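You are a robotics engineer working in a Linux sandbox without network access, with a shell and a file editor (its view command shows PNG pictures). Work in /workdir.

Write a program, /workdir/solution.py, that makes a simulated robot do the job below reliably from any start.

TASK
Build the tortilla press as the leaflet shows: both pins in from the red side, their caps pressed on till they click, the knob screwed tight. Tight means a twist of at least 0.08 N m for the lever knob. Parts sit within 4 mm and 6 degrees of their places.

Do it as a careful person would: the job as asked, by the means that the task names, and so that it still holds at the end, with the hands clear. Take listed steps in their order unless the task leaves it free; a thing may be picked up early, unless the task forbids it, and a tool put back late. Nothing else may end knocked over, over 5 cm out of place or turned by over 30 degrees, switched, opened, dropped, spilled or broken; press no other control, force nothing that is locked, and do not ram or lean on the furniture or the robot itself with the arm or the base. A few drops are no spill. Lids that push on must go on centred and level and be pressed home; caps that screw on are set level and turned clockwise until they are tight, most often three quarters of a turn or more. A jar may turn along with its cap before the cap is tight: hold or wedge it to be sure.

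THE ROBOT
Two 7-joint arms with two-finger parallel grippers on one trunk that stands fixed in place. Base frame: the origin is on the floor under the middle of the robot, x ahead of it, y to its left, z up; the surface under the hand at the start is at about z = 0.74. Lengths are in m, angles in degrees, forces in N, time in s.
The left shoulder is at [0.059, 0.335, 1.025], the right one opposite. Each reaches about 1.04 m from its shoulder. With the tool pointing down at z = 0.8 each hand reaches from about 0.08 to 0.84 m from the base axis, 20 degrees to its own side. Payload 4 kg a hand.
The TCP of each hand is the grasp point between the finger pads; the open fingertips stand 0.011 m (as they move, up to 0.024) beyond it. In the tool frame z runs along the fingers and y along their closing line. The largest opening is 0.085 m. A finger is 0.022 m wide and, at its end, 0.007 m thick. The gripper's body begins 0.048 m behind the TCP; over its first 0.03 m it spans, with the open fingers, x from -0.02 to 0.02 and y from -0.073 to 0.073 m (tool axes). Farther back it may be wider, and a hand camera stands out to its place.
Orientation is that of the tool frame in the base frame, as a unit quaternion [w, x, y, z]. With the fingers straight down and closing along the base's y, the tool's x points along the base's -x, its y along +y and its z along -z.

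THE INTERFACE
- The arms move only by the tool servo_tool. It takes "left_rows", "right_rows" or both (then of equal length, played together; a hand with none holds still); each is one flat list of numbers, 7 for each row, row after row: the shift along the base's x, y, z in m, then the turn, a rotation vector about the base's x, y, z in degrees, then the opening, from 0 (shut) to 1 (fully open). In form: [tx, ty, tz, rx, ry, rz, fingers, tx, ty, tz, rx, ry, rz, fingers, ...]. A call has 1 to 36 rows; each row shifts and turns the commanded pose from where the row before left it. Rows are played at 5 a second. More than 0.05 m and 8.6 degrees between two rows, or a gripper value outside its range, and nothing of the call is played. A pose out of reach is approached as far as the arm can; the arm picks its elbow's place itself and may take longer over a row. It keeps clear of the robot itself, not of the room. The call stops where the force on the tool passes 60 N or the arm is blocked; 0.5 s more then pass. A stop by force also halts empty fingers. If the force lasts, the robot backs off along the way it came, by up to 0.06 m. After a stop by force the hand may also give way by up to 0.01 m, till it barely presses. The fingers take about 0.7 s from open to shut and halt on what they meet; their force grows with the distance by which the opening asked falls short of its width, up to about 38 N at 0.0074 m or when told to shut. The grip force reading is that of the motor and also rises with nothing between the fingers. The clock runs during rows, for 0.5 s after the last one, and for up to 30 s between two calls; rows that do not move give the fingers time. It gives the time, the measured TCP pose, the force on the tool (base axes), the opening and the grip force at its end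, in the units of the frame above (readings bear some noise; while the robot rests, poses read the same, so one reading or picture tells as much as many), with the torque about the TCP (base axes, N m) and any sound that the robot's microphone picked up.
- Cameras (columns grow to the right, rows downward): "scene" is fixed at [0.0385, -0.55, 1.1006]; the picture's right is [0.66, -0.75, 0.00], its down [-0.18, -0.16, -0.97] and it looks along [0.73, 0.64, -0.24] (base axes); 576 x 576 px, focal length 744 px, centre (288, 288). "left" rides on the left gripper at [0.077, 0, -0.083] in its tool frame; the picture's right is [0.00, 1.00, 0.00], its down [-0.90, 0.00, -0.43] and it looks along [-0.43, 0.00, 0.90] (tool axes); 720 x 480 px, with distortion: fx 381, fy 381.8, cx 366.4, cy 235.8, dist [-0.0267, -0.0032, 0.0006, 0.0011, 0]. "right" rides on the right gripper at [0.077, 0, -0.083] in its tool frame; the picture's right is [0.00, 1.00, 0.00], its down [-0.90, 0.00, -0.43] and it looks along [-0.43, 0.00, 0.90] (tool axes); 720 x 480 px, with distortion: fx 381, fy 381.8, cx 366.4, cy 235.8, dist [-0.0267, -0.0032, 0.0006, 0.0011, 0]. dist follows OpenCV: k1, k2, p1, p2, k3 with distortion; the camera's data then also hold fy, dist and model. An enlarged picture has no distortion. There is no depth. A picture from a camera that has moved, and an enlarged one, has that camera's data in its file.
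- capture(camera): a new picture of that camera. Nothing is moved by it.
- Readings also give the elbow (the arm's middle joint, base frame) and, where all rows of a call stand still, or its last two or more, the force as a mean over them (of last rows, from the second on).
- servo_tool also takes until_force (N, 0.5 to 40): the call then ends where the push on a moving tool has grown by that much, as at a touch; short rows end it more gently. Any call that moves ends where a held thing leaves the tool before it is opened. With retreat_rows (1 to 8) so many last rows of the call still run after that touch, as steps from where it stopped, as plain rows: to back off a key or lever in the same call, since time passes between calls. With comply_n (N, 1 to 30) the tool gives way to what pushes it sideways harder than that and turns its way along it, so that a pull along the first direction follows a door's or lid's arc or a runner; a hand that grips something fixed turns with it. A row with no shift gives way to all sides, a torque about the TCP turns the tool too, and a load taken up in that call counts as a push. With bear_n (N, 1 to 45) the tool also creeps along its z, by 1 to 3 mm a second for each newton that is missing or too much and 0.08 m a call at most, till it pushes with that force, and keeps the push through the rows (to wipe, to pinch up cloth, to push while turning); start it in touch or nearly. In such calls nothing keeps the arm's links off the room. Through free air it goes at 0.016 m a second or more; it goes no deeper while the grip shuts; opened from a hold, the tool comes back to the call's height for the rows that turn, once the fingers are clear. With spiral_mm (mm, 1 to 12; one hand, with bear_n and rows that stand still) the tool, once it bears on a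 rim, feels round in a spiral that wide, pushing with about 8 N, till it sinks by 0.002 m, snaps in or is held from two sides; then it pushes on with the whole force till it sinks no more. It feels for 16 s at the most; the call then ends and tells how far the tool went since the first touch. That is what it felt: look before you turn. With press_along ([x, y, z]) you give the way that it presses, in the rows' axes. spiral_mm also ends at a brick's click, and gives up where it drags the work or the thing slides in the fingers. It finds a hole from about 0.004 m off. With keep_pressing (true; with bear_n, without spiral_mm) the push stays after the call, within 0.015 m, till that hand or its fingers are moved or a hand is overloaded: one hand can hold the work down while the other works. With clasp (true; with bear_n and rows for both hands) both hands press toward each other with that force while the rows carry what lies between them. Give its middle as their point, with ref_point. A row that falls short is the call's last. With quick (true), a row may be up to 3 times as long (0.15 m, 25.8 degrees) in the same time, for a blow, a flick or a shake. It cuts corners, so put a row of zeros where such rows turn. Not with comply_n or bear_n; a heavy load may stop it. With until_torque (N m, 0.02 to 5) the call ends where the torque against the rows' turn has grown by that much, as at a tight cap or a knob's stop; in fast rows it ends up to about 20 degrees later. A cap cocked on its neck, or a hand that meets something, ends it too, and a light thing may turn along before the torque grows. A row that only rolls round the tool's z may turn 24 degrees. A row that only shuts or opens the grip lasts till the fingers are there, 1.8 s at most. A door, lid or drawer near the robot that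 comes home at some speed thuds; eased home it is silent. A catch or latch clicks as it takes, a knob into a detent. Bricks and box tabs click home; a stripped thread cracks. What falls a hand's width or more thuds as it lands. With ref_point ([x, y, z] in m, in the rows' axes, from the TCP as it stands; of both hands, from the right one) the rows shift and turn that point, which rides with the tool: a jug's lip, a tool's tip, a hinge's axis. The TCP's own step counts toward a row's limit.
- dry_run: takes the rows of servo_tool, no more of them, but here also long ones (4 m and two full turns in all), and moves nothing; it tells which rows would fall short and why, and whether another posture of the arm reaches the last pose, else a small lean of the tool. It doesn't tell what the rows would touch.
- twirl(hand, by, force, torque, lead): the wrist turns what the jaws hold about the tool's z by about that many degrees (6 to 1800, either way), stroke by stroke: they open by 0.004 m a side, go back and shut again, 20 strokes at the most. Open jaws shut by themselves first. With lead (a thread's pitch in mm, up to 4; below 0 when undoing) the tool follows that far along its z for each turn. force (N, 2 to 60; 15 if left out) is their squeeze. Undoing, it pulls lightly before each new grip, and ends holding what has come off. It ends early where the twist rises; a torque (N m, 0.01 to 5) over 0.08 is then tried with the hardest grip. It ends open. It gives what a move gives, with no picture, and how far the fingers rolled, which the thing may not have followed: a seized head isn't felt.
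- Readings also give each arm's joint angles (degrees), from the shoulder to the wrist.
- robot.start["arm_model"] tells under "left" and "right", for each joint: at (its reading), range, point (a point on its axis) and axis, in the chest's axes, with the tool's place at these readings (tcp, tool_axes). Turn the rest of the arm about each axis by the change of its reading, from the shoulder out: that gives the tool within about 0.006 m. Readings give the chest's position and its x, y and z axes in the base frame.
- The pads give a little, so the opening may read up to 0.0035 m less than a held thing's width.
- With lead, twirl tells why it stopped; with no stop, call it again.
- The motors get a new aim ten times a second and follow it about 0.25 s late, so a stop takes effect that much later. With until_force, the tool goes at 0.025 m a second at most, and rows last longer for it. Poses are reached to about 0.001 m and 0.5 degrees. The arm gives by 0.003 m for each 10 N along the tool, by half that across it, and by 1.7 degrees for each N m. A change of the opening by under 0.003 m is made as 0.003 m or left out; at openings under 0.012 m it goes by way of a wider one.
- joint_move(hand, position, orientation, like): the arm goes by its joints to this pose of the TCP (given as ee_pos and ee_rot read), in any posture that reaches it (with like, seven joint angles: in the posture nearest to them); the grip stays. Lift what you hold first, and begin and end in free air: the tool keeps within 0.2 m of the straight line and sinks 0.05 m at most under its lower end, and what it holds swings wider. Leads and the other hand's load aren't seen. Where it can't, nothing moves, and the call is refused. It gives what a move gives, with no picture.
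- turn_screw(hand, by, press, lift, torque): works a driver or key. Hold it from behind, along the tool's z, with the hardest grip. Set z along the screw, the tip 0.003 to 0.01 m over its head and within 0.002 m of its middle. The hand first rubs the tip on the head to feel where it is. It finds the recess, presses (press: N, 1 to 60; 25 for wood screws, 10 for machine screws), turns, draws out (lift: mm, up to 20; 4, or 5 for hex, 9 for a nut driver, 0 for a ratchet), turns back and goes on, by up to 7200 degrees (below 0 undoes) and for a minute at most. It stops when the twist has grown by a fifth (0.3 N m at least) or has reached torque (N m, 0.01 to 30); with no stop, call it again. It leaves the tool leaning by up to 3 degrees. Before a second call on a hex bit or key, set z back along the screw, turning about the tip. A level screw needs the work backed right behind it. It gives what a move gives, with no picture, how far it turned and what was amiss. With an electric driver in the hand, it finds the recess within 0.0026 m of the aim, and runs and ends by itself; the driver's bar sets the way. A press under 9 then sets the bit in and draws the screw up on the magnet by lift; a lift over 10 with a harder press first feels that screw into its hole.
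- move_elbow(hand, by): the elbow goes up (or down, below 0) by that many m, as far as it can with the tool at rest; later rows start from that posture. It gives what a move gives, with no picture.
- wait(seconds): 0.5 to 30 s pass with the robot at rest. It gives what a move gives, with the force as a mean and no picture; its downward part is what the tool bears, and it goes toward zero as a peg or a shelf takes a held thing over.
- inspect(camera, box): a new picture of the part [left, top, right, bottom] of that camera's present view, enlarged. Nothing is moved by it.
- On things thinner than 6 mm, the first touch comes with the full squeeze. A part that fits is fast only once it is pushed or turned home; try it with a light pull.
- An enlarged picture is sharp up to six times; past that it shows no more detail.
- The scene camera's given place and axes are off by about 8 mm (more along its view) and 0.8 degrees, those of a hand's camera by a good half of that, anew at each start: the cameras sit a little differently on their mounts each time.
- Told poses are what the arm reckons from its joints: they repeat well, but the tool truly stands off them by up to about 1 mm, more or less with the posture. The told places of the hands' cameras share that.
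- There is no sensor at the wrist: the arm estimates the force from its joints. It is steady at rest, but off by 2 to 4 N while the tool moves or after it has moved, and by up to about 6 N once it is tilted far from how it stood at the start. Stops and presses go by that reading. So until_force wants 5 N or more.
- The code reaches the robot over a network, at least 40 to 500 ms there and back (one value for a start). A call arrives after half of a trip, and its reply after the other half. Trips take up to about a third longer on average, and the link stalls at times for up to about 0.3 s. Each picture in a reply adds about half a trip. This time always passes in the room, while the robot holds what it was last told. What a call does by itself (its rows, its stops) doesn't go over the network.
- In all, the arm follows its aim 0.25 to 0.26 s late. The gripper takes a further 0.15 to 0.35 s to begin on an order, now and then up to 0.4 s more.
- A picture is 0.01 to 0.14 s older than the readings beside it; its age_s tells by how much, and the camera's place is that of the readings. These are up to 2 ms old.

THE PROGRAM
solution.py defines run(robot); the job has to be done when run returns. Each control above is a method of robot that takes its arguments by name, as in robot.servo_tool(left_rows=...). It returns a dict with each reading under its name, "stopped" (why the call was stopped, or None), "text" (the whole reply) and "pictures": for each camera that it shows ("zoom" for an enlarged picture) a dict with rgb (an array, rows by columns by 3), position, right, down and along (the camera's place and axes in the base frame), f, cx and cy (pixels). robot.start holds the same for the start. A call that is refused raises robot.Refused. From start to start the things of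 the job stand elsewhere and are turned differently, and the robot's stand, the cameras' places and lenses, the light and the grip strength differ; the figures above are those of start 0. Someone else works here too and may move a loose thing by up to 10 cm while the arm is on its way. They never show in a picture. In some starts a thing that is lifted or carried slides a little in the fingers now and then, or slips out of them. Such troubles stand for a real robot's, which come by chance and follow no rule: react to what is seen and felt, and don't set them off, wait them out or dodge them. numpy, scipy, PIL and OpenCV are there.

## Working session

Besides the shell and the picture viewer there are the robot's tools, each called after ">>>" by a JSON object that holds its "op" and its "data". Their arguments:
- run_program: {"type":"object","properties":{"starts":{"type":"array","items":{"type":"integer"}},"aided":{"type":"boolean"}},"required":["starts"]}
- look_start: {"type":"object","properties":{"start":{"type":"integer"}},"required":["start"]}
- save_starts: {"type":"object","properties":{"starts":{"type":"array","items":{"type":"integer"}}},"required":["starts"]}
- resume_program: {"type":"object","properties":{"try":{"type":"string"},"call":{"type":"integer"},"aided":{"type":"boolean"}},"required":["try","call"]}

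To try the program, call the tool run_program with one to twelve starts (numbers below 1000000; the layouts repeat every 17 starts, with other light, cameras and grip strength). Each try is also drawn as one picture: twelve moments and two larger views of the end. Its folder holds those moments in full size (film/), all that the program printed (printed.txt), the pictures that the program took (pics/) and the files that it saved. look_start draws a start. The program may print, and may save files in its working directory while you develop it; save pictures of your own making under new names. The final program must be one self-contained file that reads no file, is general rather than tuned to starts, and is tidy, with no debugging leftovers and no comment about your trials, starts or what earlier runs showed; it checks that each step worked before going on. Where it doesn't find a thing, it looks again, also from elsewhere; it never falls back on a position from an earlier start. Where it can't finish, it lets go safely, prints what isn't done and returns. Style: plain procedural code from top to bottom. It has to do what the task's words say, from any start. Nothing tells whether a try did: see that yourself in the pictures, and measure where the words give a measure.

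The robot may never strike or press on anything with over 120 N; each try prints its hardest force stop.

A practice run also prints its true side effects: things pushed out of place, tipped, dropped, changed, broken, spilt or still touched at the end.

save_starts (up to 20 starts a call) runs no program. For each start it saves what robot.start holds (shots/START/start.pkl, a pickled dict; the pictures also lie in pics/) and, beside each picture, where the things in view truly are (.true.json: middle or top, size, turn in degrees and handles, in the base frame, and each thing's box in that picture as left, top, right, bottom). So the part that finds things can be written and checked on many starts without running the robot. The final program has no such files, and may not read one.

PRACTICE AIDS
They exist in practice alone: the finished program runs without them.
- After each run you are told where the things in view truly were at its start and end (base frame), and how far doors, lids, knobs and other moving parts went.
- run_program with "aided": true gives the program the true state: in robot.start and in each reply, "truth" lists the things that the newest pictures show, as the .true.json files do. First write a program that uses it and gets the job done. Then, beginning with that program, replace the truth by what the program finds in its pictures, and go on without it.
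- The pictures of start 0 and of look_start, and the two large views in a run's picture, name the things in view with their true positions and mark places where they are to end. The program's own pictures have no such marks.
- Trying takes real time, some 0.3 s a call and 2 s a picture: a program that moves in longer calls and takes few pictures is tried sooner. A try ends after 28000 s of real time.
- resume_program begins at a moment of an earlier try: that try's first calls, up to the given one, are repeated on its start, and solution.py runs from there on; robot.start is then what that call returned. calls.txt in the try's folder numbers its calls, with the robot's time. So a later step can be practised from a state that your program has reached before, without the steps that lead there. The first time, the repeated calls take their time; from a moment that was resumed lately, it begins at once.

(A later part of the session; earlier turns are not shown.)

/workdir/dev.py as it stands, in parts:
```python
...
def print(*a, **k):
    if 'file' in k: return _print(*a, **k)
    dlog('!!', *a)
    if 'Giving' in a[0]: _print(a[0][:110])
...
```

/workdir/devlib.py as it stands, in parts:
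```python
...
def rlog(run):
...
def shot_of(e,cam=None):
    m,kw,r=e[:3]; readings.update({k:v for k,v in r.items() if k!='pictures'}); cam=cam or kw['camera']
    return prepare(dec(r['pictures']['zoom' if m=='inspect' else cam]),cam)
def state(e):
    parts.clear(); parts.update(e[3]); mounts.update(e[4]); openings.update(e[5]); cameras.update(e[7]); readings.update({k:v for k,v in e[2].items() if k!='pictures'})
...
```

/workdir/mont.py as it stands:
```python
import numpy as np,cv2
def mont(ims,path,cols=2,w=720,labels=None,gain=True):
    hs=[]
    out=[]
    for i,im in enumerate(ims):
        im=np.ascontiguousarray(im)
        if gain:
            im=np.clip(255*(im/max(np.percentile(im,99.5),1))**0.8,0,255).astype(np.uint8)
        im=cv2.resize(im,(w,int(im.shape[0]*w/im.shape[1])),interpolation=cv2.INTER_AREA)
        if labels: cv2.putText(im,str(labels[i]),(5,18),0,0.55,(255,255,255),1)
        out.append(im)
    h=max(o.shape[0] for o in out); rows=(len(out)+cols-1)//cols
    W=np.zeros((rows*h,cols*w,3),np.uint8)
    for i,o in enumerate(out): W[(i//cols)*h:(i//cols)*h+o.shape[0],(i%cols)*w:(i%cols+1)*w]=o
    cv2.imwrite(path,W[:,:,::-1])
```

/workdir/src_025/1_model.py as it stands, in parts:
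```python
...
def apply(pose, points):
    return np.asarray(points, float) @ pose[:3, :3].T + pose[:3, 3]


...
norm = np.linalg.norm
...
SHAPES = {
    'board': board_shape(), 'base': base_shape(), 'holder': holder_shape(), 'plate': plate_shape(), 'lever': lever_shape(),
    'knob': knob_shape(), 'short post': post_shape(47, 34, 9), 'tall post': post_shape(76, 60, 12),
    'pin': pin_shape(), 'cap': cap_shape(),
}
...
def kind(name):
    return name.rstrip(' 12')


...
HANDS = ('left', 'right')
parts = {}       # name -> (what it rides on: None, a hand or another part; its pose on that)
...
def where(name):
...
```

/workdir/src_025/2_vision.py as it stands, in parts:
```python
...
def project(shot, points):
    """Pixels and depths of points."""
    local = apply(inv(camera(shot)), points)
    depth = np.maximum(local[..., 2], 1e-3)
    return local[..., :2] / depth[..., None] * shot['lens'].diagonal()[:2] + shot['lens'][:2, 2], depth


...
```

```bash
cd /workdir && cat > t_w.py <<'EOF'
from devlib import *
import collections
S=collections.defaultdict(list)
for run in sorted(glob.glob('runs/02[3-9]_*')):
    L=rlog(run[5:])
    for i in range(1,len(L)-2):
        for h in HANDS:
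            held=lambda e:[n for n,(p,_) in e[3].items() if p==h]
            if not held(L[i]) and held(L[i+1]):
                n=held(L[i+1])[0]
                S[kind(n)].append((round(L[i][2][h+'_grip_width']*1000,1),round(L[i+1][2][h+'_grip_width']*1000,1),round(L[i][2][h+'_ee_pos'][2]*1000,1),run[5:8]+run[-2:]))
for k,v in S.items():
    print(k,sorted(collections.Counter(round(x[0],1) for x in v).items()))
    if k=='cap': print([x for x in v if x[0]>20.1 or abs(x[1]-x[0])>.2]); print(sorted(x[2] for x in v))
L=rlog('025_start34'); by={e[6]:i for i,e in enumerate(L)}
n=int([l for l in open('runs/025_start34/dev.txt') if l.startswith('== mount cap 2')][0].split()[-1]); print(n)
EOF
python t_w.py; grep -n "capture right" runs/025_start35/dev.txt | sed -n 12,30p | tr '\n' ' '
```

```text
short post [(31.8, 4), (31.9, 2), (32.0, 29), (32.1, 8), (32.3, 3), (32.4, 8), (32.5, 2)]
tall post [(31.8, 4), (31.9, 4), (32.0, 39), (32.1, 10)]
plate [(21.9, 4), (22.0, 14), (22.1, 14)]
pin [(7.5, 1), (19.2, 1), (19.5, 15), (19.6, 14), (19.7, 1), (19.9, 7), (20.0, 24), (20.1, 2)]
cap [(19.2, 6), (19.3, 1), (19.5, 4), (19.6, 6), (19.7, 1), (19.9, 6), (20.0, 32), (20.1, 9), (20.8, 1), (21.2, 1)]
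[(21.2, 20.0, 784.7, '02328'), (20.8, 21.3, 787.7, '02535'), (20.0, 0.0, 788.3, '02539')]
[774.2, 776.2, 776.9, 776.9, 776.9, 777.0, 777.0, 777.0, 777.2, 777.6, 781.3, 784.4, 784.7, 787.5, 787.6, 787.6, 787.6, 787.7, 787.7, 787.7, 787.7, 787.8, 787.8, 787.8, 787.9, 787.9, 788.0, 788.0, 788.0, 788.1, 788.1, 788.1, 788.1, 788.1, 788.1, 788.1, 788.1, 788.2, 788.2, 788.2, 788.2, 788.2, 788.3, 788.3, 788.3, 788.4, 788.4, 788.5, 788.5, 788.5, 788.6, 788.6, 788.6, 788.6, 788.7, 788.8, 788.9, 788.9, 788.9, 789.0, 789.0, 789.0, 789.0, 789.0, 789.3, 789.3, 789.6]
lever [(21.9, 6), (22.0, 21), (22.1, 19)]
knob [(30.7, 10), (30.8, 14), (30.9, 1), (31.2, 1)]
311
268:  [152] capture right 277:  [156] capture right 284:  [159] capture right 326:  [183] capture right 341:  [189] capture right 362:  [201] capture right 386:  [223] capture right 424:  [246] capture right 499:  [308] capture right 519:  [320] capture right 523:  [322] capture right 530:  [325] capture right 540:  [330] capture right 546:  [332] capture right 550:  [334] capture right 557:  [337] capture right 579:  [348] capture right 591:  [355] capture right 595:  [359] capture right 
```

```bash
cd /workdir && cat > t_cr.py <<'EOF'
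from devlib import *
L=rlog('025_start39'); by={e[6]:i for i,e in enumerate(L)}
best=[]
for i,e in enumerate(L[:-1]):
    if e[0] in('capture','inspect') and 'holder' in L[i+1][3]:
        state(L[i+1]); cam=e[1]['camera']; p=e[2]['pictures']['zoom' if e[0]=='inspect' else cam]
        P=apply(where('holder'),(-104.8+9,-61,12)); d=P-np.array(p['position'])*1000; z=d@np.array(p['along'])
        if z>20 and parts['cap 1'][0]!='holder':
            u=p['cx']+p['f']*(d@np.array(p['right']))/z; v=p['cy']+p['f']*(d@np.array(p['down']))/z
            if 30<u<690 and 30<v<450: best.append((round(p['f']/z,1),e[6],np.round(d/norm(d),2).tolist()))
print(sorted(best)[::-1][:12])
ims=[]
for _,n,_ in sorted(best)[::-1][:6]:
    i=by[n]; state(L[i+1]); s=shot_of(L[i]); P=apply(where('holder'),(-104.8+9,-61,10))
    half=int(25*s['lens'][0,0]/project(s,P)[1]); u=project(s,P)[0].astype(int); o=np.maximum(u-half,0); z=480/(2*half)
    im=s['rgb'][o[1]:o[1]+2*half,o[0]:o[0]+2*half]; im=np.clip(255*(im/np.percentile(im,99.5))**.8,0,255).astype(np.uint8); im=cv2.resize(im,None,fx=z,fy=z,interpolation=cv2.INTER_CUBIC)
    for q in (project(s,apply(where('holder'),SHAPES['holder']['corners'][6]))[0]-o+.5)*z: cv2.circle(im,(int(q[0]),int(q[1])),3,(0,0,255),-1)
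    ims.append(im)
mont(ims,'pics/m0.png',cols=3,w=480,gain=False)
EOF
python t_cr.py
```

```text
[(np.float64(5.0), 433, [0.05, -0.01, -1.0]), (np.float64(3.8), 429, [0.37, -0.6, -0.71]), (np.float64(3.7), 422, [0.11, 0.63, -0.77]), (np.float64(3.0), 436, [0.07, -0.01, -1.0]), (np.float64(2.8), 363, [-0.06, -0.43, -0.9]), (np.float64(2.5), 360, [-0.04, -0.33, -0.94]), (np.float64(1.8), 372, [0.06, -0.88, -0.48]), (np.float64(1.4), 413, [0.28, -0.61, -0.74]), (np.float64(1.3), 406, [0.01, 0.62, -0.78]), (np.float64(1.3), 402, [-0.02, -0.0, -1.0]), (np.float64(0.9), 370, [0.06, -0.88, -0.48]), (np.float64(0.8), 619, [-0.1, -0.87, -0.47])]
```

View /workdir/pics/m0.png

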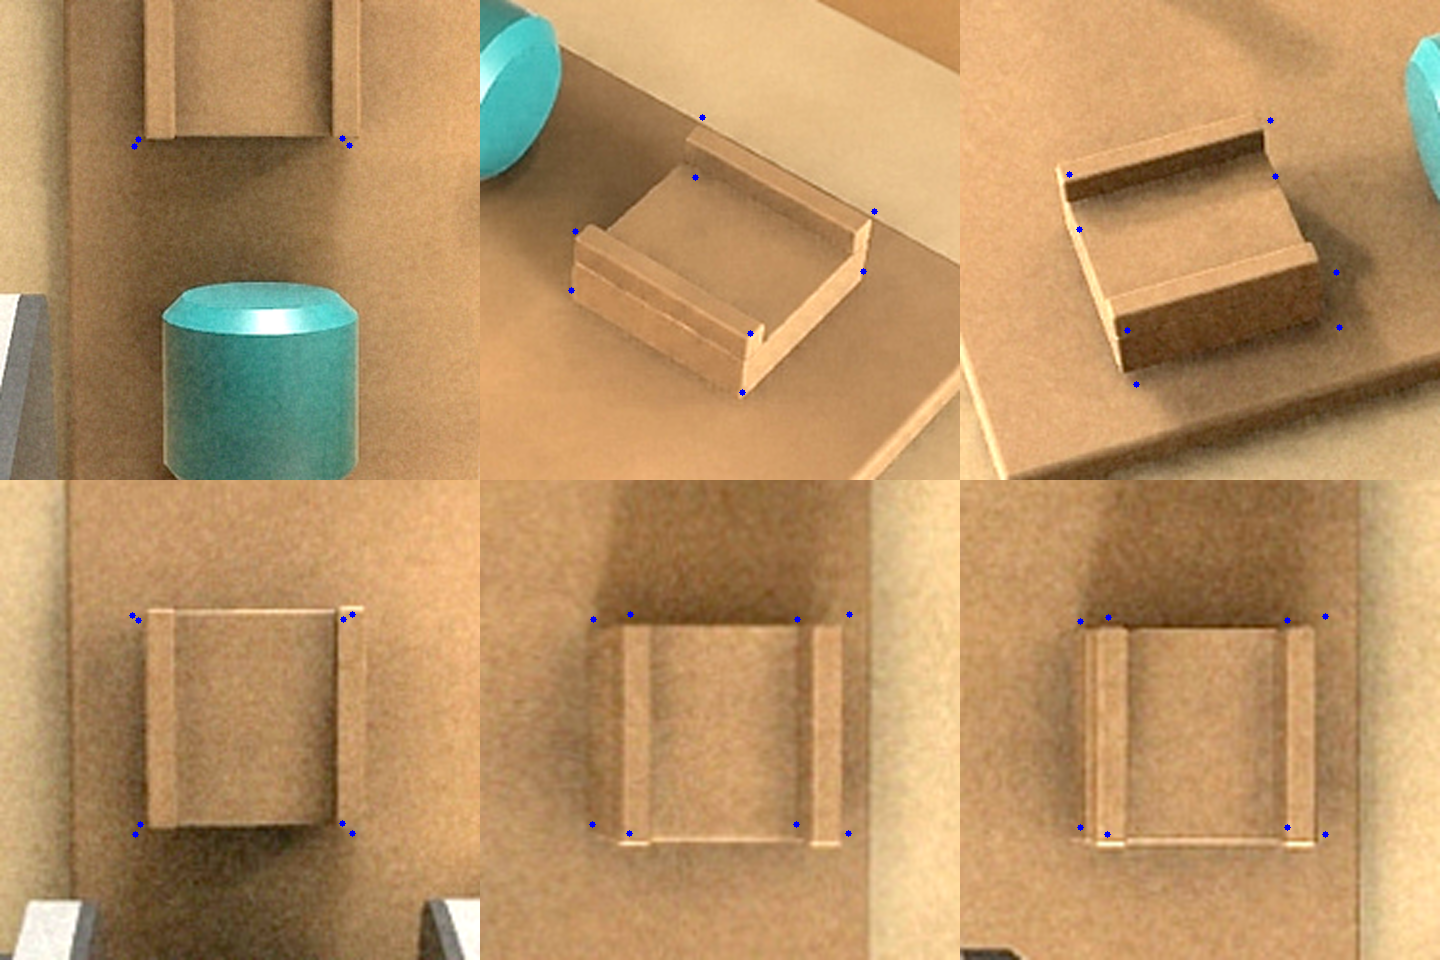

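```bash
cd /workdir && sed -n 272,286p runs/025_start37/dev.txt | cut -c1-200; sed -n 328,345p runs/025_start37/dev.txt | cut -c1-200; echo; sed -n 278,288p runs/025_start39/dev.txt | cut -c1-200; echo;  sed -n 640,652p runs/025_start39/dev.txt | cut -c1-200; sed -n 694,728p runs/025_start39/dev.txt | cut -c1-260; echo; sed -n 742,760p runs/025_start33/dev.txt | cut -c1-280
```

```text
    settle holder 0.79 at [680.0, -187.0, 747.7, 0.0, -0.0, 0.0]
    settle pin 1 0.75 at [579.1, -127.7, 769.4, 0.3, 90.2, -0.2]
  [154] 279s r [558.0, -127.7, 824.5] F[-0.8, -2.3, -1.2] w32.4
  [155] 282s r [557.5, -128.0, 787.9] F[1.9, -2.0, -0.5] w32.4
    feel left 1.3
  [156] capture right
    settle holder 0.81 at [679.4, -187.1, 747.8, -0.0, -0.0, 0.1]
    settle holder 0.82 at [679.4, -187.3, 747.8, -0.0, -0.0, 0.1]
    settle pin 1 0.81 at [578.7, -128.3, 769.3, -0.4, 90.2, 0.5]
  [157] 284s r [557.8, -128.4, 787.6] F[-1.0, -3.9, -1.0] w32.4
  [158] 286s r [557.8, -128.5, 787.4] F[-0.7, -3.3, -0.7] w20.0
  [159] 287s r [557.9, -128.6, 811.8] F[-0.4, -1.9, -1.9] w0.0 stopped in row 4 (right hand): the held thing left the tool; the commanded pose is now the measured one
!! Starting afresh, as the pin 1 slipped out of the right hand.
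  [160] 288s l [707.2, 72.8, 876.4] F[-0.6, 2.1, -1.4] w34.4 stopped in row 1 (right hand): the held thing left the tool; the commanded pose is now the measured one
  [161] 289s r [558.0, -128.6, 842.0] F[-1.4, -4.2, -1.4] w0.0
    is_done pin 1 False
    plan pin 1 right 20 pick [556.4, -126.6, 786.3] z [ 0.43 -0.   -0.9 ] to PLACE z [ 0.42 -0.   -0.91]
  [194] 377s r [556.0, -126.3, 835.1] F[-2.0, -1.5, 0.2] w32.8 q[30, 34, 1, 111, 43, 17, -70]
  [195] capture right
    settle pin 1 0.78 at [578.7, -127.2, 769.1, 0.7, 89.7, -0.7]
  [196] 379s r [556.4, -126.5, 823.3] F[-1.4, -1.2, 0.4] w32.8
  [197] 381s r [557.3, -126.9, 786.0] F[0.9, -0.4, -0.2] w32.8
    feel left 0.5
  [198] capture right
    settle pin 1 0.75 at [578.8, -127.3, 768.8, -0.1, 89.7, 0.1]
  [199] 383s r [557.3, -126.7, 786.5] F[0.8, 0.0, -0.2] w20.0
  [200] 385s r [556.6, -126.8, 810.9] F[0.1, 1.2, -1.4] w20.0
  [201] 387s l [493.2, 10.9, 1000.3] F[-1.4, -0.1, -3.3] w85.3
  [202] 391s l [419.6, 500.2, 1000.4] F[-1.7, -2.5, -1.4] w85.3 q[-51, 1, -11, 123, -33, 36, 63]
  [203] 393s l [419.9, 499.8, 1000.0] F[-1.6, -2.4, -1.4] w85.3
  [204] 394s r [557.2, -121.4, 835.5] F[-0.7, -3.9, -0.8] w0.0 q[30, 35, 0, 110, 44, 18, -71] stopped in row 4 (right hand): the held thing left the tool; the commanded pose is now the measured one
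!! Starting afresh, as the pin 1 slipped out of the right hand.
  [205] 395s l [419.8, 499.9, 1029.9] F[0.4, 0.2, -3.6] w85.3

  [157] 318s r [560.6, -155.8, 786.9] F[1.7, 1.0, -1.3] w32.5
    feel left 0.1
  [158] capture right
    settle holder 0.84 at [683.2, -215.4, 748.0, 0.0, 0.0, 0.0]
    settle holder 0.84 at [683.1, -215.4, 748.0, 0.0, -0.0, 0.0]
    settle pin 1 0.8 at [582.5, -155.7, 770.0, -0.0, 90.1, 0.1]
  [159] 320s r [560.7, -155.8, 787.2] F[1.5, 1.2, -1.4] w20.0
  [160] 322s r [560.8, -156.3, 811.4] F[1.4, 0.1, -2.5] w20.0
  [161] 324s r [562.1, -84.5, 835.0] F[-0.5, -1.3, -0.3] w0.0 q[44, 37, 16, 105, 12, 18, -44] stopped in row 7 (right hand): the held thing left the tool; the commanded pose is now the measured one
!! Starting afresh, as the pin 1 slipped out of the right hand.
  [162] 326s l [711.4, 44.7, 897.6] F[2.4, -1.8, 0.4] w34.3

  [390] inspect right
    settle holder 0.95 at [683.1, -215.1, 748.0, 0.0, -0.0, 0.0]
    settle cap 2 0.94 at [642.6, -276.5, 767.7, -0.0, 90.2, -0.0]
  [391] 824s r [653.3, -276.8, 826.6] F[0.5, -0.3, -0.2] w31.7
  [392] 827s r [653.6, -276.0, 787.8] F[1.4, -0.8, -1.4] w31.7
    feel left 0.8
  [393] capture right
    settle holder 0.92 at [682.8, -215.7, 748.0, -0.0, 0.0, 0.1]
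    settle cap 2 0.91 at [642.4, -276.3, 767.8, 0.1, 90.1, -0.1]
  [394] 829s r [653.5, -276.2, 788.3] F[1.0, -0.8, -1.3] w20.0
  [395] 831s r [653.4, -276.6, 813.2] F[1.2, -0.2, -1.5] w0.0 stopped in row 4 (right hand): the held thing left the tool; the commanded pose is now the measured one
!! Starting afresh, as the cap 2 slipped out of the right hand.
  [396] 832s l [591.0, 67.8, 910.5] F[4.5, -1.3, -0.3] w85.3
    is_done cap 2 False
    plan cap 2 right 20 pick [621.2, -275.5, 782.0] z [-0.35 -0.   -0.94] to PLACE z [ 0.34  0.   -0.94]
  [430] 920s r [420.1, -499.9, 999.8] F[0.4, 1.9, -1.4] w32.5
  [431] 930s r [588.2, -278.4, 1000.5] F[1.4, -0.8, -1.5] w32.5 q[22, 56, 59, 42, 139, -117, 15]
  [432] 934s r [620.7, -276.1, 830.6] F[0.3, -0.2, -1.6] w32.5
  [433] inspect right
    settle cap 2 0.94 at [631.6, -275.5, 761.4, -126.7, 0.1, 127.7]
  [434] 936s r [621.0, -276.0, 820.3] F[1.4, -0.7, -1.2] w32.5
  [435] 938s r [621.2, -276.1, 781.4] F[0.1, 0.3, -0.9] w32.5
    feel left 1.0
  [436] capture right
    settle cap 2 0.94 at [631.9, -275.6, 761.6, -126.4, 0.7, 127.5]
  [437] 941s r [621.0, -275.9, 781.3] F[-0.2, 0.5, -0.4] w19.5
  [438] 942s r [621.1, -276.1, 805.3] F[0.4, -0.6, -2.7] w19.5
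  [439] 945s r [588.0, -279.9, 999.6] F[-1.0, 0.2, -4.4] w19.5
  REFUSED joint_move it found no way there; nothing moved
  [440] 951s r [751.0, -77.2, 999.6] F[0.2, -0.5, -4.3] w19.5 q[44, 64, 88, 43, 108, -88, -175] right hand out of reach, approached as far as the arm can: row 23 (row 23: joint 7 at its end (1 is at the shoulder); short by 0.004 m and 3.0 degrees
  [441] 952s r [756.3, -74.8, 990.0] F[1.5, 1.1, -0.5] w19.5 q[43, 69, 100, 42, 96, -92, -176] right hand out of reach, approached as far as the arm can: row 1 (row 1: joint 7 at its end (1 is at the shoulder); short by 0.004 m and 0.0 degrees)
  [442] 954s l [508.7, -136.2, 975.9] F[3.6, -1.7, 0.5] w85.3 left hand out of reach, approached as far as the arm can: row 4 (row 4: the arm would meet the other arm; short by 0.024 m and 0.0 degrees)
  [443] 958s l [419.5, 500.4, 1000.0] F[2.1, 0.6, 0.3] w85.3 q[-46, 1, -6, 124, -33, 36, 64]
  [444] 960s l [420.4, 499.6, 1000.3] F[1.8, 0.0, 0.5] w85.3
  [445] 962s r [754.9, -74.7, 993.8] F[-0.3, 1.0, -2.0] w19.5 right hand out of reach, approached as far as the arm can: row 3 (row 3: joint 7 at its end (1 is at the shoulder); short by 0.006 m and 0.0 degrees)
  REFUSED joint_move it found no way there; nothing moved
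  [446] 963s r [754.2, -73.6, 995.1] F[0.6, 0.6, -3.0] w19.5 right hand out of reach, approached as far as the arm can: row 1 (row 1: joint 7 at its end (1 is at the shoulder); short by 0.006 m and 3.0 degrees)
  [447] 964s r [755.1, -72.6, 994.8] F[0.3, 0.2, -1.5] w19.5 q[43, 69, 102, 42, 94, -93, -176] right hand out of reach, approached as far as the arm can: row 1 (row 1: joint 7 at its end (1 is at the shoulder); short by 0.015 m and 1.0 degrees)
!! Starting afresh, as the right hand cannot reach its place.
  [448] 966s l [420.8, 499.0, 1030.2] F[1.8, 0.1, -0.7] w85.3
  [449] 972s r [593.1, 55.4, 808.0] F[0.9, 0.0, 0.2] w19.5 q[70, 82, 94, 84, 81, -84, -121]
  [450] capture right
    settle cap 2 0.91 inhand [0.0, 0.0, 0.5, -0.0, -0.0, -0.0]
  [451] 974s r [593.3, 55.0, 793.9] F[0.6, 0.7, -0.9] w19.5
  [452] 976s r [593.6, 55.2, 777.8] F[1.3, 0.1, -1.7] w19.5
    feel left 0.6
  [453] 977s r [593.5, 55.5, 778.3] F[1.3, 0.2, -1.6] w31.7
  [454] 979s r [592.9, 55.1, 823.5] F[1.0, 0.0, -3.4] w31.7

    askew lever 8.5 off [4.9, -1.5, -0.1, 0.3, 0.7, -1.5]
    plan lever left 22 pick [724.4, 33.7, 851.8] z [-0.04 -0.42 -0.91] to PLACE z [-0.01 -0.42 -0.91]
  [465] 1156s l [420.4, 500.6, 1000.2] F[1.4, -1.4, -0.1] w34.0
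  [466] 1161s l [673.4, 56.8, 999.8] F[0.9, -1.3, -2.0] w34.0 q[3, 54, -34, 40, 3, 83, 71]
  [467] 1163s l [717.6, 36.5, 1000.1] F[1.2, -3.2, -0.7] w34.0 left hand out of reach, approached as far as the arm can: row 2 (row 2: joint 4 at its end (1 is at the shoulder); short by 0.008 m and 0.0 degrees)
  [468] 1165s r [605.8, -77.8, 999.6] F[2.1, -0.9, -5.9] w85.3
  [469] 1170s r [420.3, -500.2, 1000.4] F[0.8, -1.9, -4.9] w85.3 q[-52, 1, -13, 123, -32, 36, 63]
  [470] 1171s r [419.7, -499.7, 1000.1] F[0.6, -2.1, -4.4] w85.3
  [471] 1174s l [678.7, 54.1, 1000.1] F[0.8, -1.9, 0.3] w34.0
  [472] 1175s l [673.8, 57.3, 1000.3] F[1.6, -2.2, 0.3] w34.0 q[4, 54, -30, 40, 0, 83, 72]
  [473] 1176s l [718.5, 36.0, 999.7] F[0.3, -2.1, -0.5] w34.0 left hand out of reach, approached as far as the arm can: row 2 (row 2: joint 4 at its end (1 is at the shoulder); short by 0.007 m and 0.0 degrees)
!! Trying again, as the left hand cannot reach its place.
  [474] 1180s l [679.2, 53.8, 999.9] F[0.7, -1.5, -0.8] w85.3
  [475] 1187s l [635.9, 60.7, 1000.2] F[0.6, -0.1, -0.2] w85.3 q[35, 30, 4, 83, 20, 43, -44]
  [476] 1188s l [635.9, 60.7, 990.5] F[0.2, -0.4, 0.0] w85.3
  [477] inspect left
  [478] 1190s l [635.9, 61.3, 1000.5] F[0.3, -1.4, -0.8] w85.3
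  [479] 1197s l [664.1, 218.4, 1000.5] F[0.7, -1.9, -1.6] w85.3 q[-49, 65, -74, 84, 5, 43, 73]
  [480] 1199s l [664.3, 217.0, 923.1] F[0.6, -3.4, -1.7] w85.3
```

```bash
cd /workdir && grep "slipped out\|slid too" runs/01[6-9]*/dev.txt runs/020*/dev.txt runs/02[3-5]*/dev.txt | sed 's/runs.//; s/.dev.txt:!! Starting afresh, as the//' | cut -c1-70; for r in runs/01[6-9]* runs/020*; do grep -c INJECT $r/dev.txt; done | tr '\n' ' '; cat > t_sl.py <<'EOF'
import re,glob,collections,numpy as np
for f in sorted(glob.glob('runs/02[3-5]*/dev.txt')):
    out=[]
    for l in open(f):
        m=re.match(r'\s+joint (.*) inhand \[(.*?)\]',l)
        if m:
            v=np.array(eval(m.group(2)))
            if np.linalg.norm(v[:3])>3.2 or np.linalg.norm(v[3:])>3.5: out.append((m.group(1),v.tolist()))
    d={}
    for n,v in out: d.setdefault(n,v)
    if d: print(f[5:16],d)
EOF
echo; python t_sl.py
```

```text
017_start3/dev.txt:    raise Dropped(f'the {name} slipped out of the {
017_start3/dev.txt:<run_path>.Dropped: the plate slipped out of the le
019_start1/dev.txt:    raise Dropped(f'the {name} slipped out of the {
019_start1/dev.txt:<run_path>.Dropped: the tall post 2 slipped out of 
019_start7/dev.txt:    raise Dropped(f'the {name} slipped out of the {
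019_start7/dev.txt:<run_path>.Dropped: the lever slipped out of the le
020_start1 lever slipped out of the left hand.
020_start16 lever slipped out of the left hand.
020_start16 lever slipped out of the left hand.
020_start3 plate slipped out of the left hand.
020_start9 tall post 2 slipped out of the right hand.
023_start18 plate slipped out of the left hand.
023_start18 pin 1 slipped out of the left hand.
023_start19 cap 2 slipped out of the right hand.
023_start19 cap 2 has slid too far in the fingers.
023_start21 plate slipped out of the left hand.
023_start21 cap 2 slipped out of the right hand.
023_start23 cap 2 has slid too far in the fingers.
023_start25 cap 2 has slid too far in the fingers.
023_start25 cap 2 has slid too far in the fingers.
023_start25 cap 2 has slid too far in the fingers.
023_start25 cap 2 has slid too far in the fingers.
023_start26 pin 2 slipped out of the right hand.
023_start26 pin 2 has slid too far in the fingers.
025_start33 tall post 2 slipped out of the right hand.
025_start35 cap 1 has slid too far in the fingers.
025_start37 pin 1 slipped out of the right hand.
025_start37 pin 1 slipped out of the right hand.
025_start39 pin 1 slipped out of the right hand.
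025_start39 cap 2 slipped out of the right hand.
0 0 0 0 0 0 0 0 0 0 0 0 0 0 0 0 0 0 0 
023_start17 {'knob': [-3.5, 4.2, -0.2, 8.2, 10.0, 0.2]}
023_start19 {'cap 2': [1.1, 0.1, 0.8, -0.1, -13.3, -0.0]}
023_start21 {'lever': [0.4, -0.9, -3.5, -3.6, 0.4, 0.1]}
023_start23 {'cap 2': [2.1, -0.1, 0.5, -0.2, -14.4, -0.0]}
023_start26 {'pin 2': [-0.4, -0.6, 0.5, -0.4, 5.6, 0.0]}
023_start28 {'short post 2': [-1.7, 1.9, 2.8, -0.1, 2.3, -1.3], 'lever': [0.3, 0.2, -4.0, -2.5, 0.1, 0.1]}
025_start34 {'short post 1': [1.1, 0.1, -10.5, -0.2, -3.3, -0.6], 'short post 2': [-1.1, 1.2, -5.5, -0.5, 2.4, -0.6]}
025_start35 {'cap 1': [-4.5, -1.3, 2.8, -8.7, 19.1, 0.0]}
025_start36 {'plate': [1.0, -0.2, -3.8, -1.2, 0.8, -0.0]}
025_start37 {'short post 2': [0.3, -0.1, -4.6, -0.1, -1.8, -0.6], 'tall post 2': [0.0, 0.6, -4.7, -0.2, -0.4, -0.4], 'knob': [0.7, 0.1, -4.2, -1.4, -1.8, -0.0]}
025_start39 {'cap 2': [-3.4, -0.2, 0.5, 0.2, -1.4, 0.0]}
025_start41 {'plate': [0.9, 4.4, -1.3, 9.8, 0.4, -0.2]}
```

```bash
cd /workdir && ls && wc -l src/*.py && cat build.sh && cat src/1_model.py
```

```text
__pycache__
a.txt
b.txt
bp.py
bp2.py
build.sh
dev.py
devlib.py
drops.py
e1.py
e24.py
ed.py
ev.sh
geo.pkl
geo_fit.py
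last.sh
lib0.py
lib1.py
mont.py
pics
runs
shots
show.py
solution.py
src
src_019
src_020
src_023
src_024
src_025
start0
t1.py
t2.py
t_c.py
t_cal.py
t_cr.py
t_g.py
t_g2.py
t_h.py
t_h2.py
t_j.py
t_kp.py
t_l.py
t_p.py
t_p2.py
t_p3.py
t_p4.py
t_res.py
t_s.py
t_sl.py
t_survey.py
t_t.py
t_trk.py
t_w.py
tab.py
v.py
  351 src/1_model.py
  350 src/2_vision.py
  228 src/3_motion.py
  242 src/4_finding.py
  152 src/5_planning.py
  373 src/6_steps.py
 1696 total
cd /workdir; cat src/[0-9]_*.py > solution.py; for f in "$@"; do cat $f >> solution.py; done; python -m py_compile solution.py
"""Build the tortilla press as its leaflet shows.

Lengths are in mm and angles in degrees; a pose is a 4 x 4 matrix.  The hand cameras find every
part by matching its edges and paint.  While one hand sets a part the other watches, so that the
part's seat in the fingers is measured against the press before it goes in.
"""
from contextlib import suppress
from functools import lru_cache, reduce
from itertools import product

import cv2
import numpy as np
from scipy.spatial import ConvexHull
from scipy.spatial.transform import Rotation


class Trouble(Exception):
    """A step did not go as planned."""


class Moved(Trouble):
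    """A part is no longer where it was."""


# ---------------------------------------------------------------- poses

def shift(x=0.0, y=0.0, z=0.0):
    pose = np.eye(4)
    pose[:3, 3] = x, y, z
    return pose


def turn(x=0.0, y=0.0, z=0.0):
    pose = np.eye(4)
    pose[:3, :3] = Rotation.from_rotvec([x, y, z], degrees=True).as_matrix()
    return pose


def turn_of(pose):
    return Rotation.from_matrix(pose[:3, :3]).as_rotvec(degrees=True)


def placed(pose, position):
    pose = pose.copy()
    pose[:3, 3] = position
    return pose


def apply(pose, points):
    return np.asarray(points, float) @ pose[:3, :3].T + pose[:3, 3]


def difference(start, goal):
    return np.r_[goal[:3, 3] - start[:3, 3], turn_of(goal @ inv(start))]


def stepped(pose, step):
    return placed(turn(*step[3:]) @ pose, pose[:3, 3] + step[:3])


def heading(pose):
    return np.degrees(np.arctan2(pose[1, 0], pose[0, 0]))


AHEAD, UP = np.array([1.0, 0.0, 0.0]), np.array([0.0, 0.0, 1.0])
inv = np.linalg.inv
norm = np.linalg.norm


# ---------------------------------------------------------------- shapes of the kit and the hand

def line(a, b):
    """Samples along an edge: rows of point and direction."""
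    a, b = np.array(a, float), np.array(b, float)
    count = int(np.clip(norm(b - a) / 3, 4, 24))
    along = (np.arange(count)[:, None] + 0.7) / (count + 0.4)
    return np.c_[a + along * (b - a), np.tile((b - a) / norm(b - a), (count, 1))]


def oblong(x, y, z, half_x, half_y):
    corners = [(x + i * half_x, y + j * half_y, z) for i, j in ((-1, -1), (1, -1), (1, 1), (-1, 1))]
    return np.vstack([line(corners[i - 1], corners[i]) for i in range(4)])


def ring(centre, radius, axis=2, count=20):
    angle = np.linspace(0, 2 * np.pi, count, endpoint=False)[:, None]
    u, v = np.eye(3)[(axis + 1) % 3], np.eye(3)[(axis + 2) % 3]
    return np.c_[centre + radius * (np.cos(angle) * u + np.sin(angle) * v), np.cos(angle) * v - np.sin(angle) * u]


def block(xs, ys, zs):
    """The corners of a box."""
    return np.array([(x, y, z) for x in xs for y in ys for z in zs], float)


def block_edges(corners):
    """The edges of a box, drawn in a little for their rounding."""
    corners = corners - 0.15 * np.sign(corners - corners.mean(0))
    return np.vstack([line(corners[i], corners[i | bit]) for i in range(8) for bit in (1, 2, 4) if not i & bit])


def lathe(profile):
    """The corners of a convex turned piece; the profile lists heights with their radii."""
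    return np.vstack([ring((0, 0, z), radius, count=16)[:, :3] for z, radius in profile])


def shape(solids, edges, paint=(), profiles=()):
    """Convex solids for hiding and touching, edges and turned outlines for matching, spots of paint."""
    solids = list(solids) + [lathe(profile) for profile in profiles]
    return {
        'corners': solids,
        'planes': [np.unique(ConvexHull(corners).equations.round(5), axis=0) for corners in solids],
        'edges': np.vstack(edges) if edges else np.zeros((0, 6)),
        'profiles': profiles,
        'spots': np.vstack([points[:, :3] for _, points in paint]) if paint else np.zeros((0, 3)),
        'colours': np.array([colour for colour, points in paint for _ in points], int),
    }


RED, TEAL, YELLOW, DARK = range(4)
BORE = 4.45


def bore(x, y, z):
    """The two mouths of a hole that runs along x through a part 2 x thick: edges and dark spots."""
    return ([ring((side, y, z), BORE, 0) for side in (-x, x)],
            [(DARK, ring((side, y, z), 1.5, 0, 4)) for side in (-x, x)])


def base_shape():
    """The origin is the middle of the top face; the red side faces -x."""
    body = block((-80, 80), (-125, 125), (-26, 0))
    mortises = [(x, y, half) for x in (-21, 21) for y, half in ((98, 9.25), (-98, 12.25))]
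    edges = [line((x, -123, 0), (x, 123, 0)) for x in (-79, -71, 79.85)]
    edges += [line((-70, y, 0), (80, y, 0)) for y in (-124.85, 124.85)]
    edges += [oblong(x, y, 0, 6.15, half) for x, y, half in mortises]
    paint = [(RED, line((-75, -120, 0), (-75, 120, 0)))]
    paint += [(DARK, ring((x, y, 0), 3, count=4)) for x, y, _ in mortises]
    return shape([body], edges, paint)


def post_shape(height, hole, tenon):
    """The origin is the middle of the shoulder, with the tenon below it."""
    body = block((-9, 9), (-16, 16), (0, height))
    peg = np.vstack([block((-6, 6), (-tenon, tenon), (-13.7, 0)), block((-4.5, 4.5), (1.5 - tenon, tenon - 1.5), (-16,))])
    rims, spots = bore(9, 0, hole)
    flanks = [line((x, y, -13.7), (x, y, 0)) for x in (-5.9, 5.9) for y in (0.1 - tenon, tenon - 0.1)]
    tip = [oblong(0, 0, -13.7, 5.9, tenon - 0.1), oblong(0, 0, -15.9, 4.5, tenon - 1.5)]
    return shape([body, peg], [block_edges(body)] + flanks + tip + rims, spots)


def plate_shape():
    """The origin is the middle of the slab's underside; the rib's hole is towards +y."""
    slab = block((-70, 70), (-75, 75), (0, 20))
    rib = block((-11, 11), (-65.5, 107.7), (20, 48))
    rims, spots = bore(11, 92.8, 34)
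    flowers = [(RED if y == 0 else TEAL, ring((x, y, 20), 12 if y == 0 else 8, count=8))
               for x in (-41.3, 41.3) for y in (-41.7, 0, 41.7)]
    return shape([slab, rib], [block_edges(slab), block_edges(rib)] + rims, spots + flowers)


def lever_shape():
    """The origin is the middle of the underside; the hole is towards -y and the stud towards +y."""
    bar = block((-11, 11), (-130.4, 130.4), (0, 24))
    rims, spots = bore(11, -114.8, 12)
    stud = lathe([(24, 3), (36, 3)]) + (0, STUD, 0)
    return shape([bar, stud], [block_edges(bar), ring((0, STUD, 35.3), 2.7, count=10)] + rims, spots)


def pin_shape():
    """The origin is under the head; z runs to the tip."""
    paint = [(RED, ring((0, 0, z), 10, count=12)) for z in (-10, -4)] + [(RED, ring((0, 0, -14), 5, count=6))]
    edges = [ring((0, 0, -13.6), 9.5), ring((0, 0, -0.3), 9.7), ring((0, 0, 75), 1.7, count=8)]
    return shape([], edges, paint, [[(-14, 8.6), (-12.6, 10), (-1, 10), (0, 9)], [(0, 3.7), (70, 3.7), (75, 1.8)]])


def cap_shape():
    """The origin is the middle of the mouth; z runs to the closed end."""
    paint = [(TEAL, ring((0, 0, z), radius, count=10)) for z, radius in ((0, 7.5), (4, 10), (13, 10), (18, 4))]
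    edges = [ring((0, 0, 0), 9.3), ring((0, 0, 0), 4.6, count=12), ring((0, 0, 16), 9.95), ring((0, 0, 18), 8)]
    return shape([], edges, paint, [[(0, 9.3), (0.8, 10), (16, 10), (18, 8)]])


def knob_shape():
    """The origin is the middle of the foot."""
    head = [(10, 8.9), (15.6, 14.2), (20.7, 15.8), (27.7, 15.8), (33, 12.2), (35.8, 5.3), (36, 0.5)]
    paint = [(YELLOW, ring((0, 0, z), radius, count=10)) for z, radius in ((4, 10.2), (24, 15.8), (31, 13.6), (35, 7))]
    return shape([], [ring((0, 0, 0), 10.2)], paint, [[(0, 10.2), (5.8, 10.2), (10, 8.9)], head])


def holder_shape():
    """The origin is the middle of the underside."""
    tray = block((-122, 122), (-80, 80), (0, 4))
    stand = block((27.5, 117.5), (-55, 75), (4, 18))
    cradles = [block((x, x + 5), (y - 8, y + 8), (4, 23)) for x in (-97, -49) for y in (59, 4)]
    cradles += [block((x - 2, x + 20), (-72, -50), (4, 13)) for x in (-104.8, -39.5)]
    return shape([tray, stand] + cradles, [oblong(0, 0, 4, 122, 80), block_edges(stand)])


def board_shape():
    """The board under the kit, with the leaflet behind it; the origin lies under the base's middle."""
    board = block((-162, 100), (-360, 360), (-40, 0))
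    table = block((-400, 400), (-700, 700), (-60, -8))
    leaflet = np.vstack([block((125, 260), (-260, 260), (-8,)), block((250, 260), (-260, 260), (260,))])
    return shape([board, table, leaflet], [])


def fingertip(width):
    """How far the fingertips stand beyond the TCP at this opening."""
    return min(24.0, np.sqrt(57.15 ** 2 - (width / 2 - 5.1) ** 2) - 32)


@lru_cache(maxsize=None)
def hand_shape(width):
    """The hand in its tool frame; the camera is the last solid."""
    tip, inner = fingertip(width), width / 2
    solids = []
    for side in (-1, 1):
        mirror = np.array([1, side, 1])
        solids.append(block((-11, 11), (inner, inner + 7.5), (tip - 38, tip)) * mirror)
        solids.append(np.vstack([block((-11, 11), (inner + 5, inner + 12), (tip - 18,)),
                                 block((-14, 14), (inner + 3, inner + 21), (tip - 40,)),
                                 block((-14, 14), (inner + 4, inner + 32), (tip - 62,))]) * mirror)
        solids.append(np.vstack([block((-19, 19), (inner + 2, inner + 30), (tip - 50,)),
                                 block((-19, 19), (5, max(66, inner + 31)), (-88,))]) * mirror)
    solids.append(np.vstack([block((-22, 22), (-30, 30), (-55,)), lathe([(-85, 42), (-140, 44)])]))
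    solids.append(lathe([(-140, 48), (-330, 48)]))
    solids.append(block((-72, -30), (-18, 18), (-130, -80)))
    solids.append(block((40, 100), (-20, 20), (-125, -76)))
    return shape(solids, [])


BOARD = 748     # the height of the board's top
STUD = 114.5    # from the lever's middle to its stud
SHAPES = {
    'board': board_shape(), 'base': base_shape(), 'holder': holder_shape(), 'plate': plate_shape(), 'lever': lever_shape(),
    'knob': knob_shape(), 'short post': post_shape(47, 34, 9), 'tall post': post_shape(76, 60, 12),
    'pin': pin_shape(), 'cap': cap_shape(),
}
ALONG_X = turn(y=90)

# The seats of the holder, and the places of the parts on the base (the knob's is on the lever).
SEATS = {
    'short post 1': shift(100, 50, 22), 'short post 2': shift(45, 50, 22),
    'tall post 1': shift(100, -30, 22), 'tall post 2': shift(45, -30, 22),
    'pin 1': shift(-100, 59, 22) @ ALONG_X, 'pin 2': shift(-100, 4, 22) @ ALONG_X,
    'cap 1': shift(-104.8, -61, 20) @ ALONG_X, 'cap 2': shift(-39.5, -61, 20) @ ALONG_X,
}
PLACES = {
    'short post 1': shift(21, 98, 0), 'short post 2': shift(-21, 98, 0),
    'tall post 1': shift(21, -98, 0), 'tall post 2': shift(-21, -98, 0),
    'plate': shift(0, 5.2, 0), 'lever': shift(0, 16.8, 48), 'knob': shift(0, STUD, 24),
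    'pin 1': shift(-30, 98, 34) @ ALONG_X, 'pin 2': shift(-30, -98, 60) @ ALONG_X,
    'cap 1': shift(31, 98, 34) @ ALONG_X, 'cap 2': shift(31, -98, 60) @ ALONG_X,
}

# How much a part may shift and turn in its seat or place, in its own axes.
PLAY = {
    'short post': [0.25, 0.25, 0.15, 0.6, 0.6, 0.8], 'tall post': [0.25, 0.25, 0.15, 0.6, 0.6, 0.8],
    'plate': [1, 1.5, 0.15, 0.1, 0.1, 1], 'lever': [1, 1.5, 0.3, 0.2, 0.3, 1], 'knob': [0.3, 0.3, 1, 0.5, 0.5, 1],
    'pin': [0.5, 0.5, 1.5, 0.5, 0.5, 1], 'cap': [0.5, 0.5, 1.5, 0.5, 0.5, 1],
}

# The ways in which a part comes to rest on a flat top.
POST_RESTS = [turn(y=90), turn(x=90), turn()]
RESTS = {
    'short post': POST_RESTS, 'tall post': POST_RESTS, 'plate': [turn()],
    'lever': [turn(), turn(y=90), turn(y=-90), turn(x=90)],
    'pin': [turn(y=95)], 'cap': [turn(y=90), turn(), turn(x=180)], 'knob': [turn(), turn(y=78)],
}


def kind(name):
    return name.rstrip(' 12')


def carrier_of(name):
    return 'lever' if name == 'knob' else 'base'


def hull_of(name):
    return np.vstack(SHAPES[kind(name)]['corners'])


def centre_of(name):
    """The middle of a part, in its own axes."""
    return (hull_of(name).min(axis=0) + hull_of(name).max(axis=0)) / 2


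def centred(name, pose, point):
    """A part turned as in this pose, with its middle at a point."""
    return shift(*point - apply(pose, centre_of(name))) @ pose


def spins(name):
    """The turns about its own z that leave a part looking the same."""
    step = 12 if SHAPES[kind(name)]['profiles'] else 180 if 'post' in name else 360
    return [turn(z=angle) for angle in range(0, 360, step)]


# ---------------------------------------------------------------- what is known of the scene

HANDS = ('left', 'right')
parts = {}       # name -> (what it rides on: None, a hand or another part; its pose on that)
readings = {}    # the robot's newest readings
openings = {}    # hand -> the opening last asked of it
aims = {}        # hand -> the pose last asked of it
cameras = {}     # hand -> its camera's lens and told place on the tool
mounts = {}      # hand -> how its camera truly sits, against that told place
fastened = []    # the parts that have been felt or heard to go home
mounted = []     # and those that have then been seen in their places
barred = []      # hands with tool poses that have not served for the part in question


def tool(hand):
    w, x, y, z = readings[hand + '_ee_rot']
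    pose = shift(*np.array(readings[hand + '_ee_pos']) * 1000)
    pose[:3, :3] = Rotation.from_quat([x, y, z, w]).as_matrix()
    return pose


def width(hand):
    return readings[hand + '_grip_width'] * 1000


def where(name):
    if name is None:
        return np.eye(4)
    if name in HANDS:
        return tool(name)
    parent, pose = parts[name]
    return where(parent) @ pose


def put(name, pose, parent=None):
    parts[name] = (parent, inv(where(parent)) @ pose)


def move_to(name, pose):
    put(name, pose, parts[name][0])


def place_of(name):
    return where(carrier_of(name)) @ PLACES[name]


def family(name):
    """A part with all that rides on it."""
    return [name] + [member for child in parts if parts[child][0] == name for member in family(child)]
```

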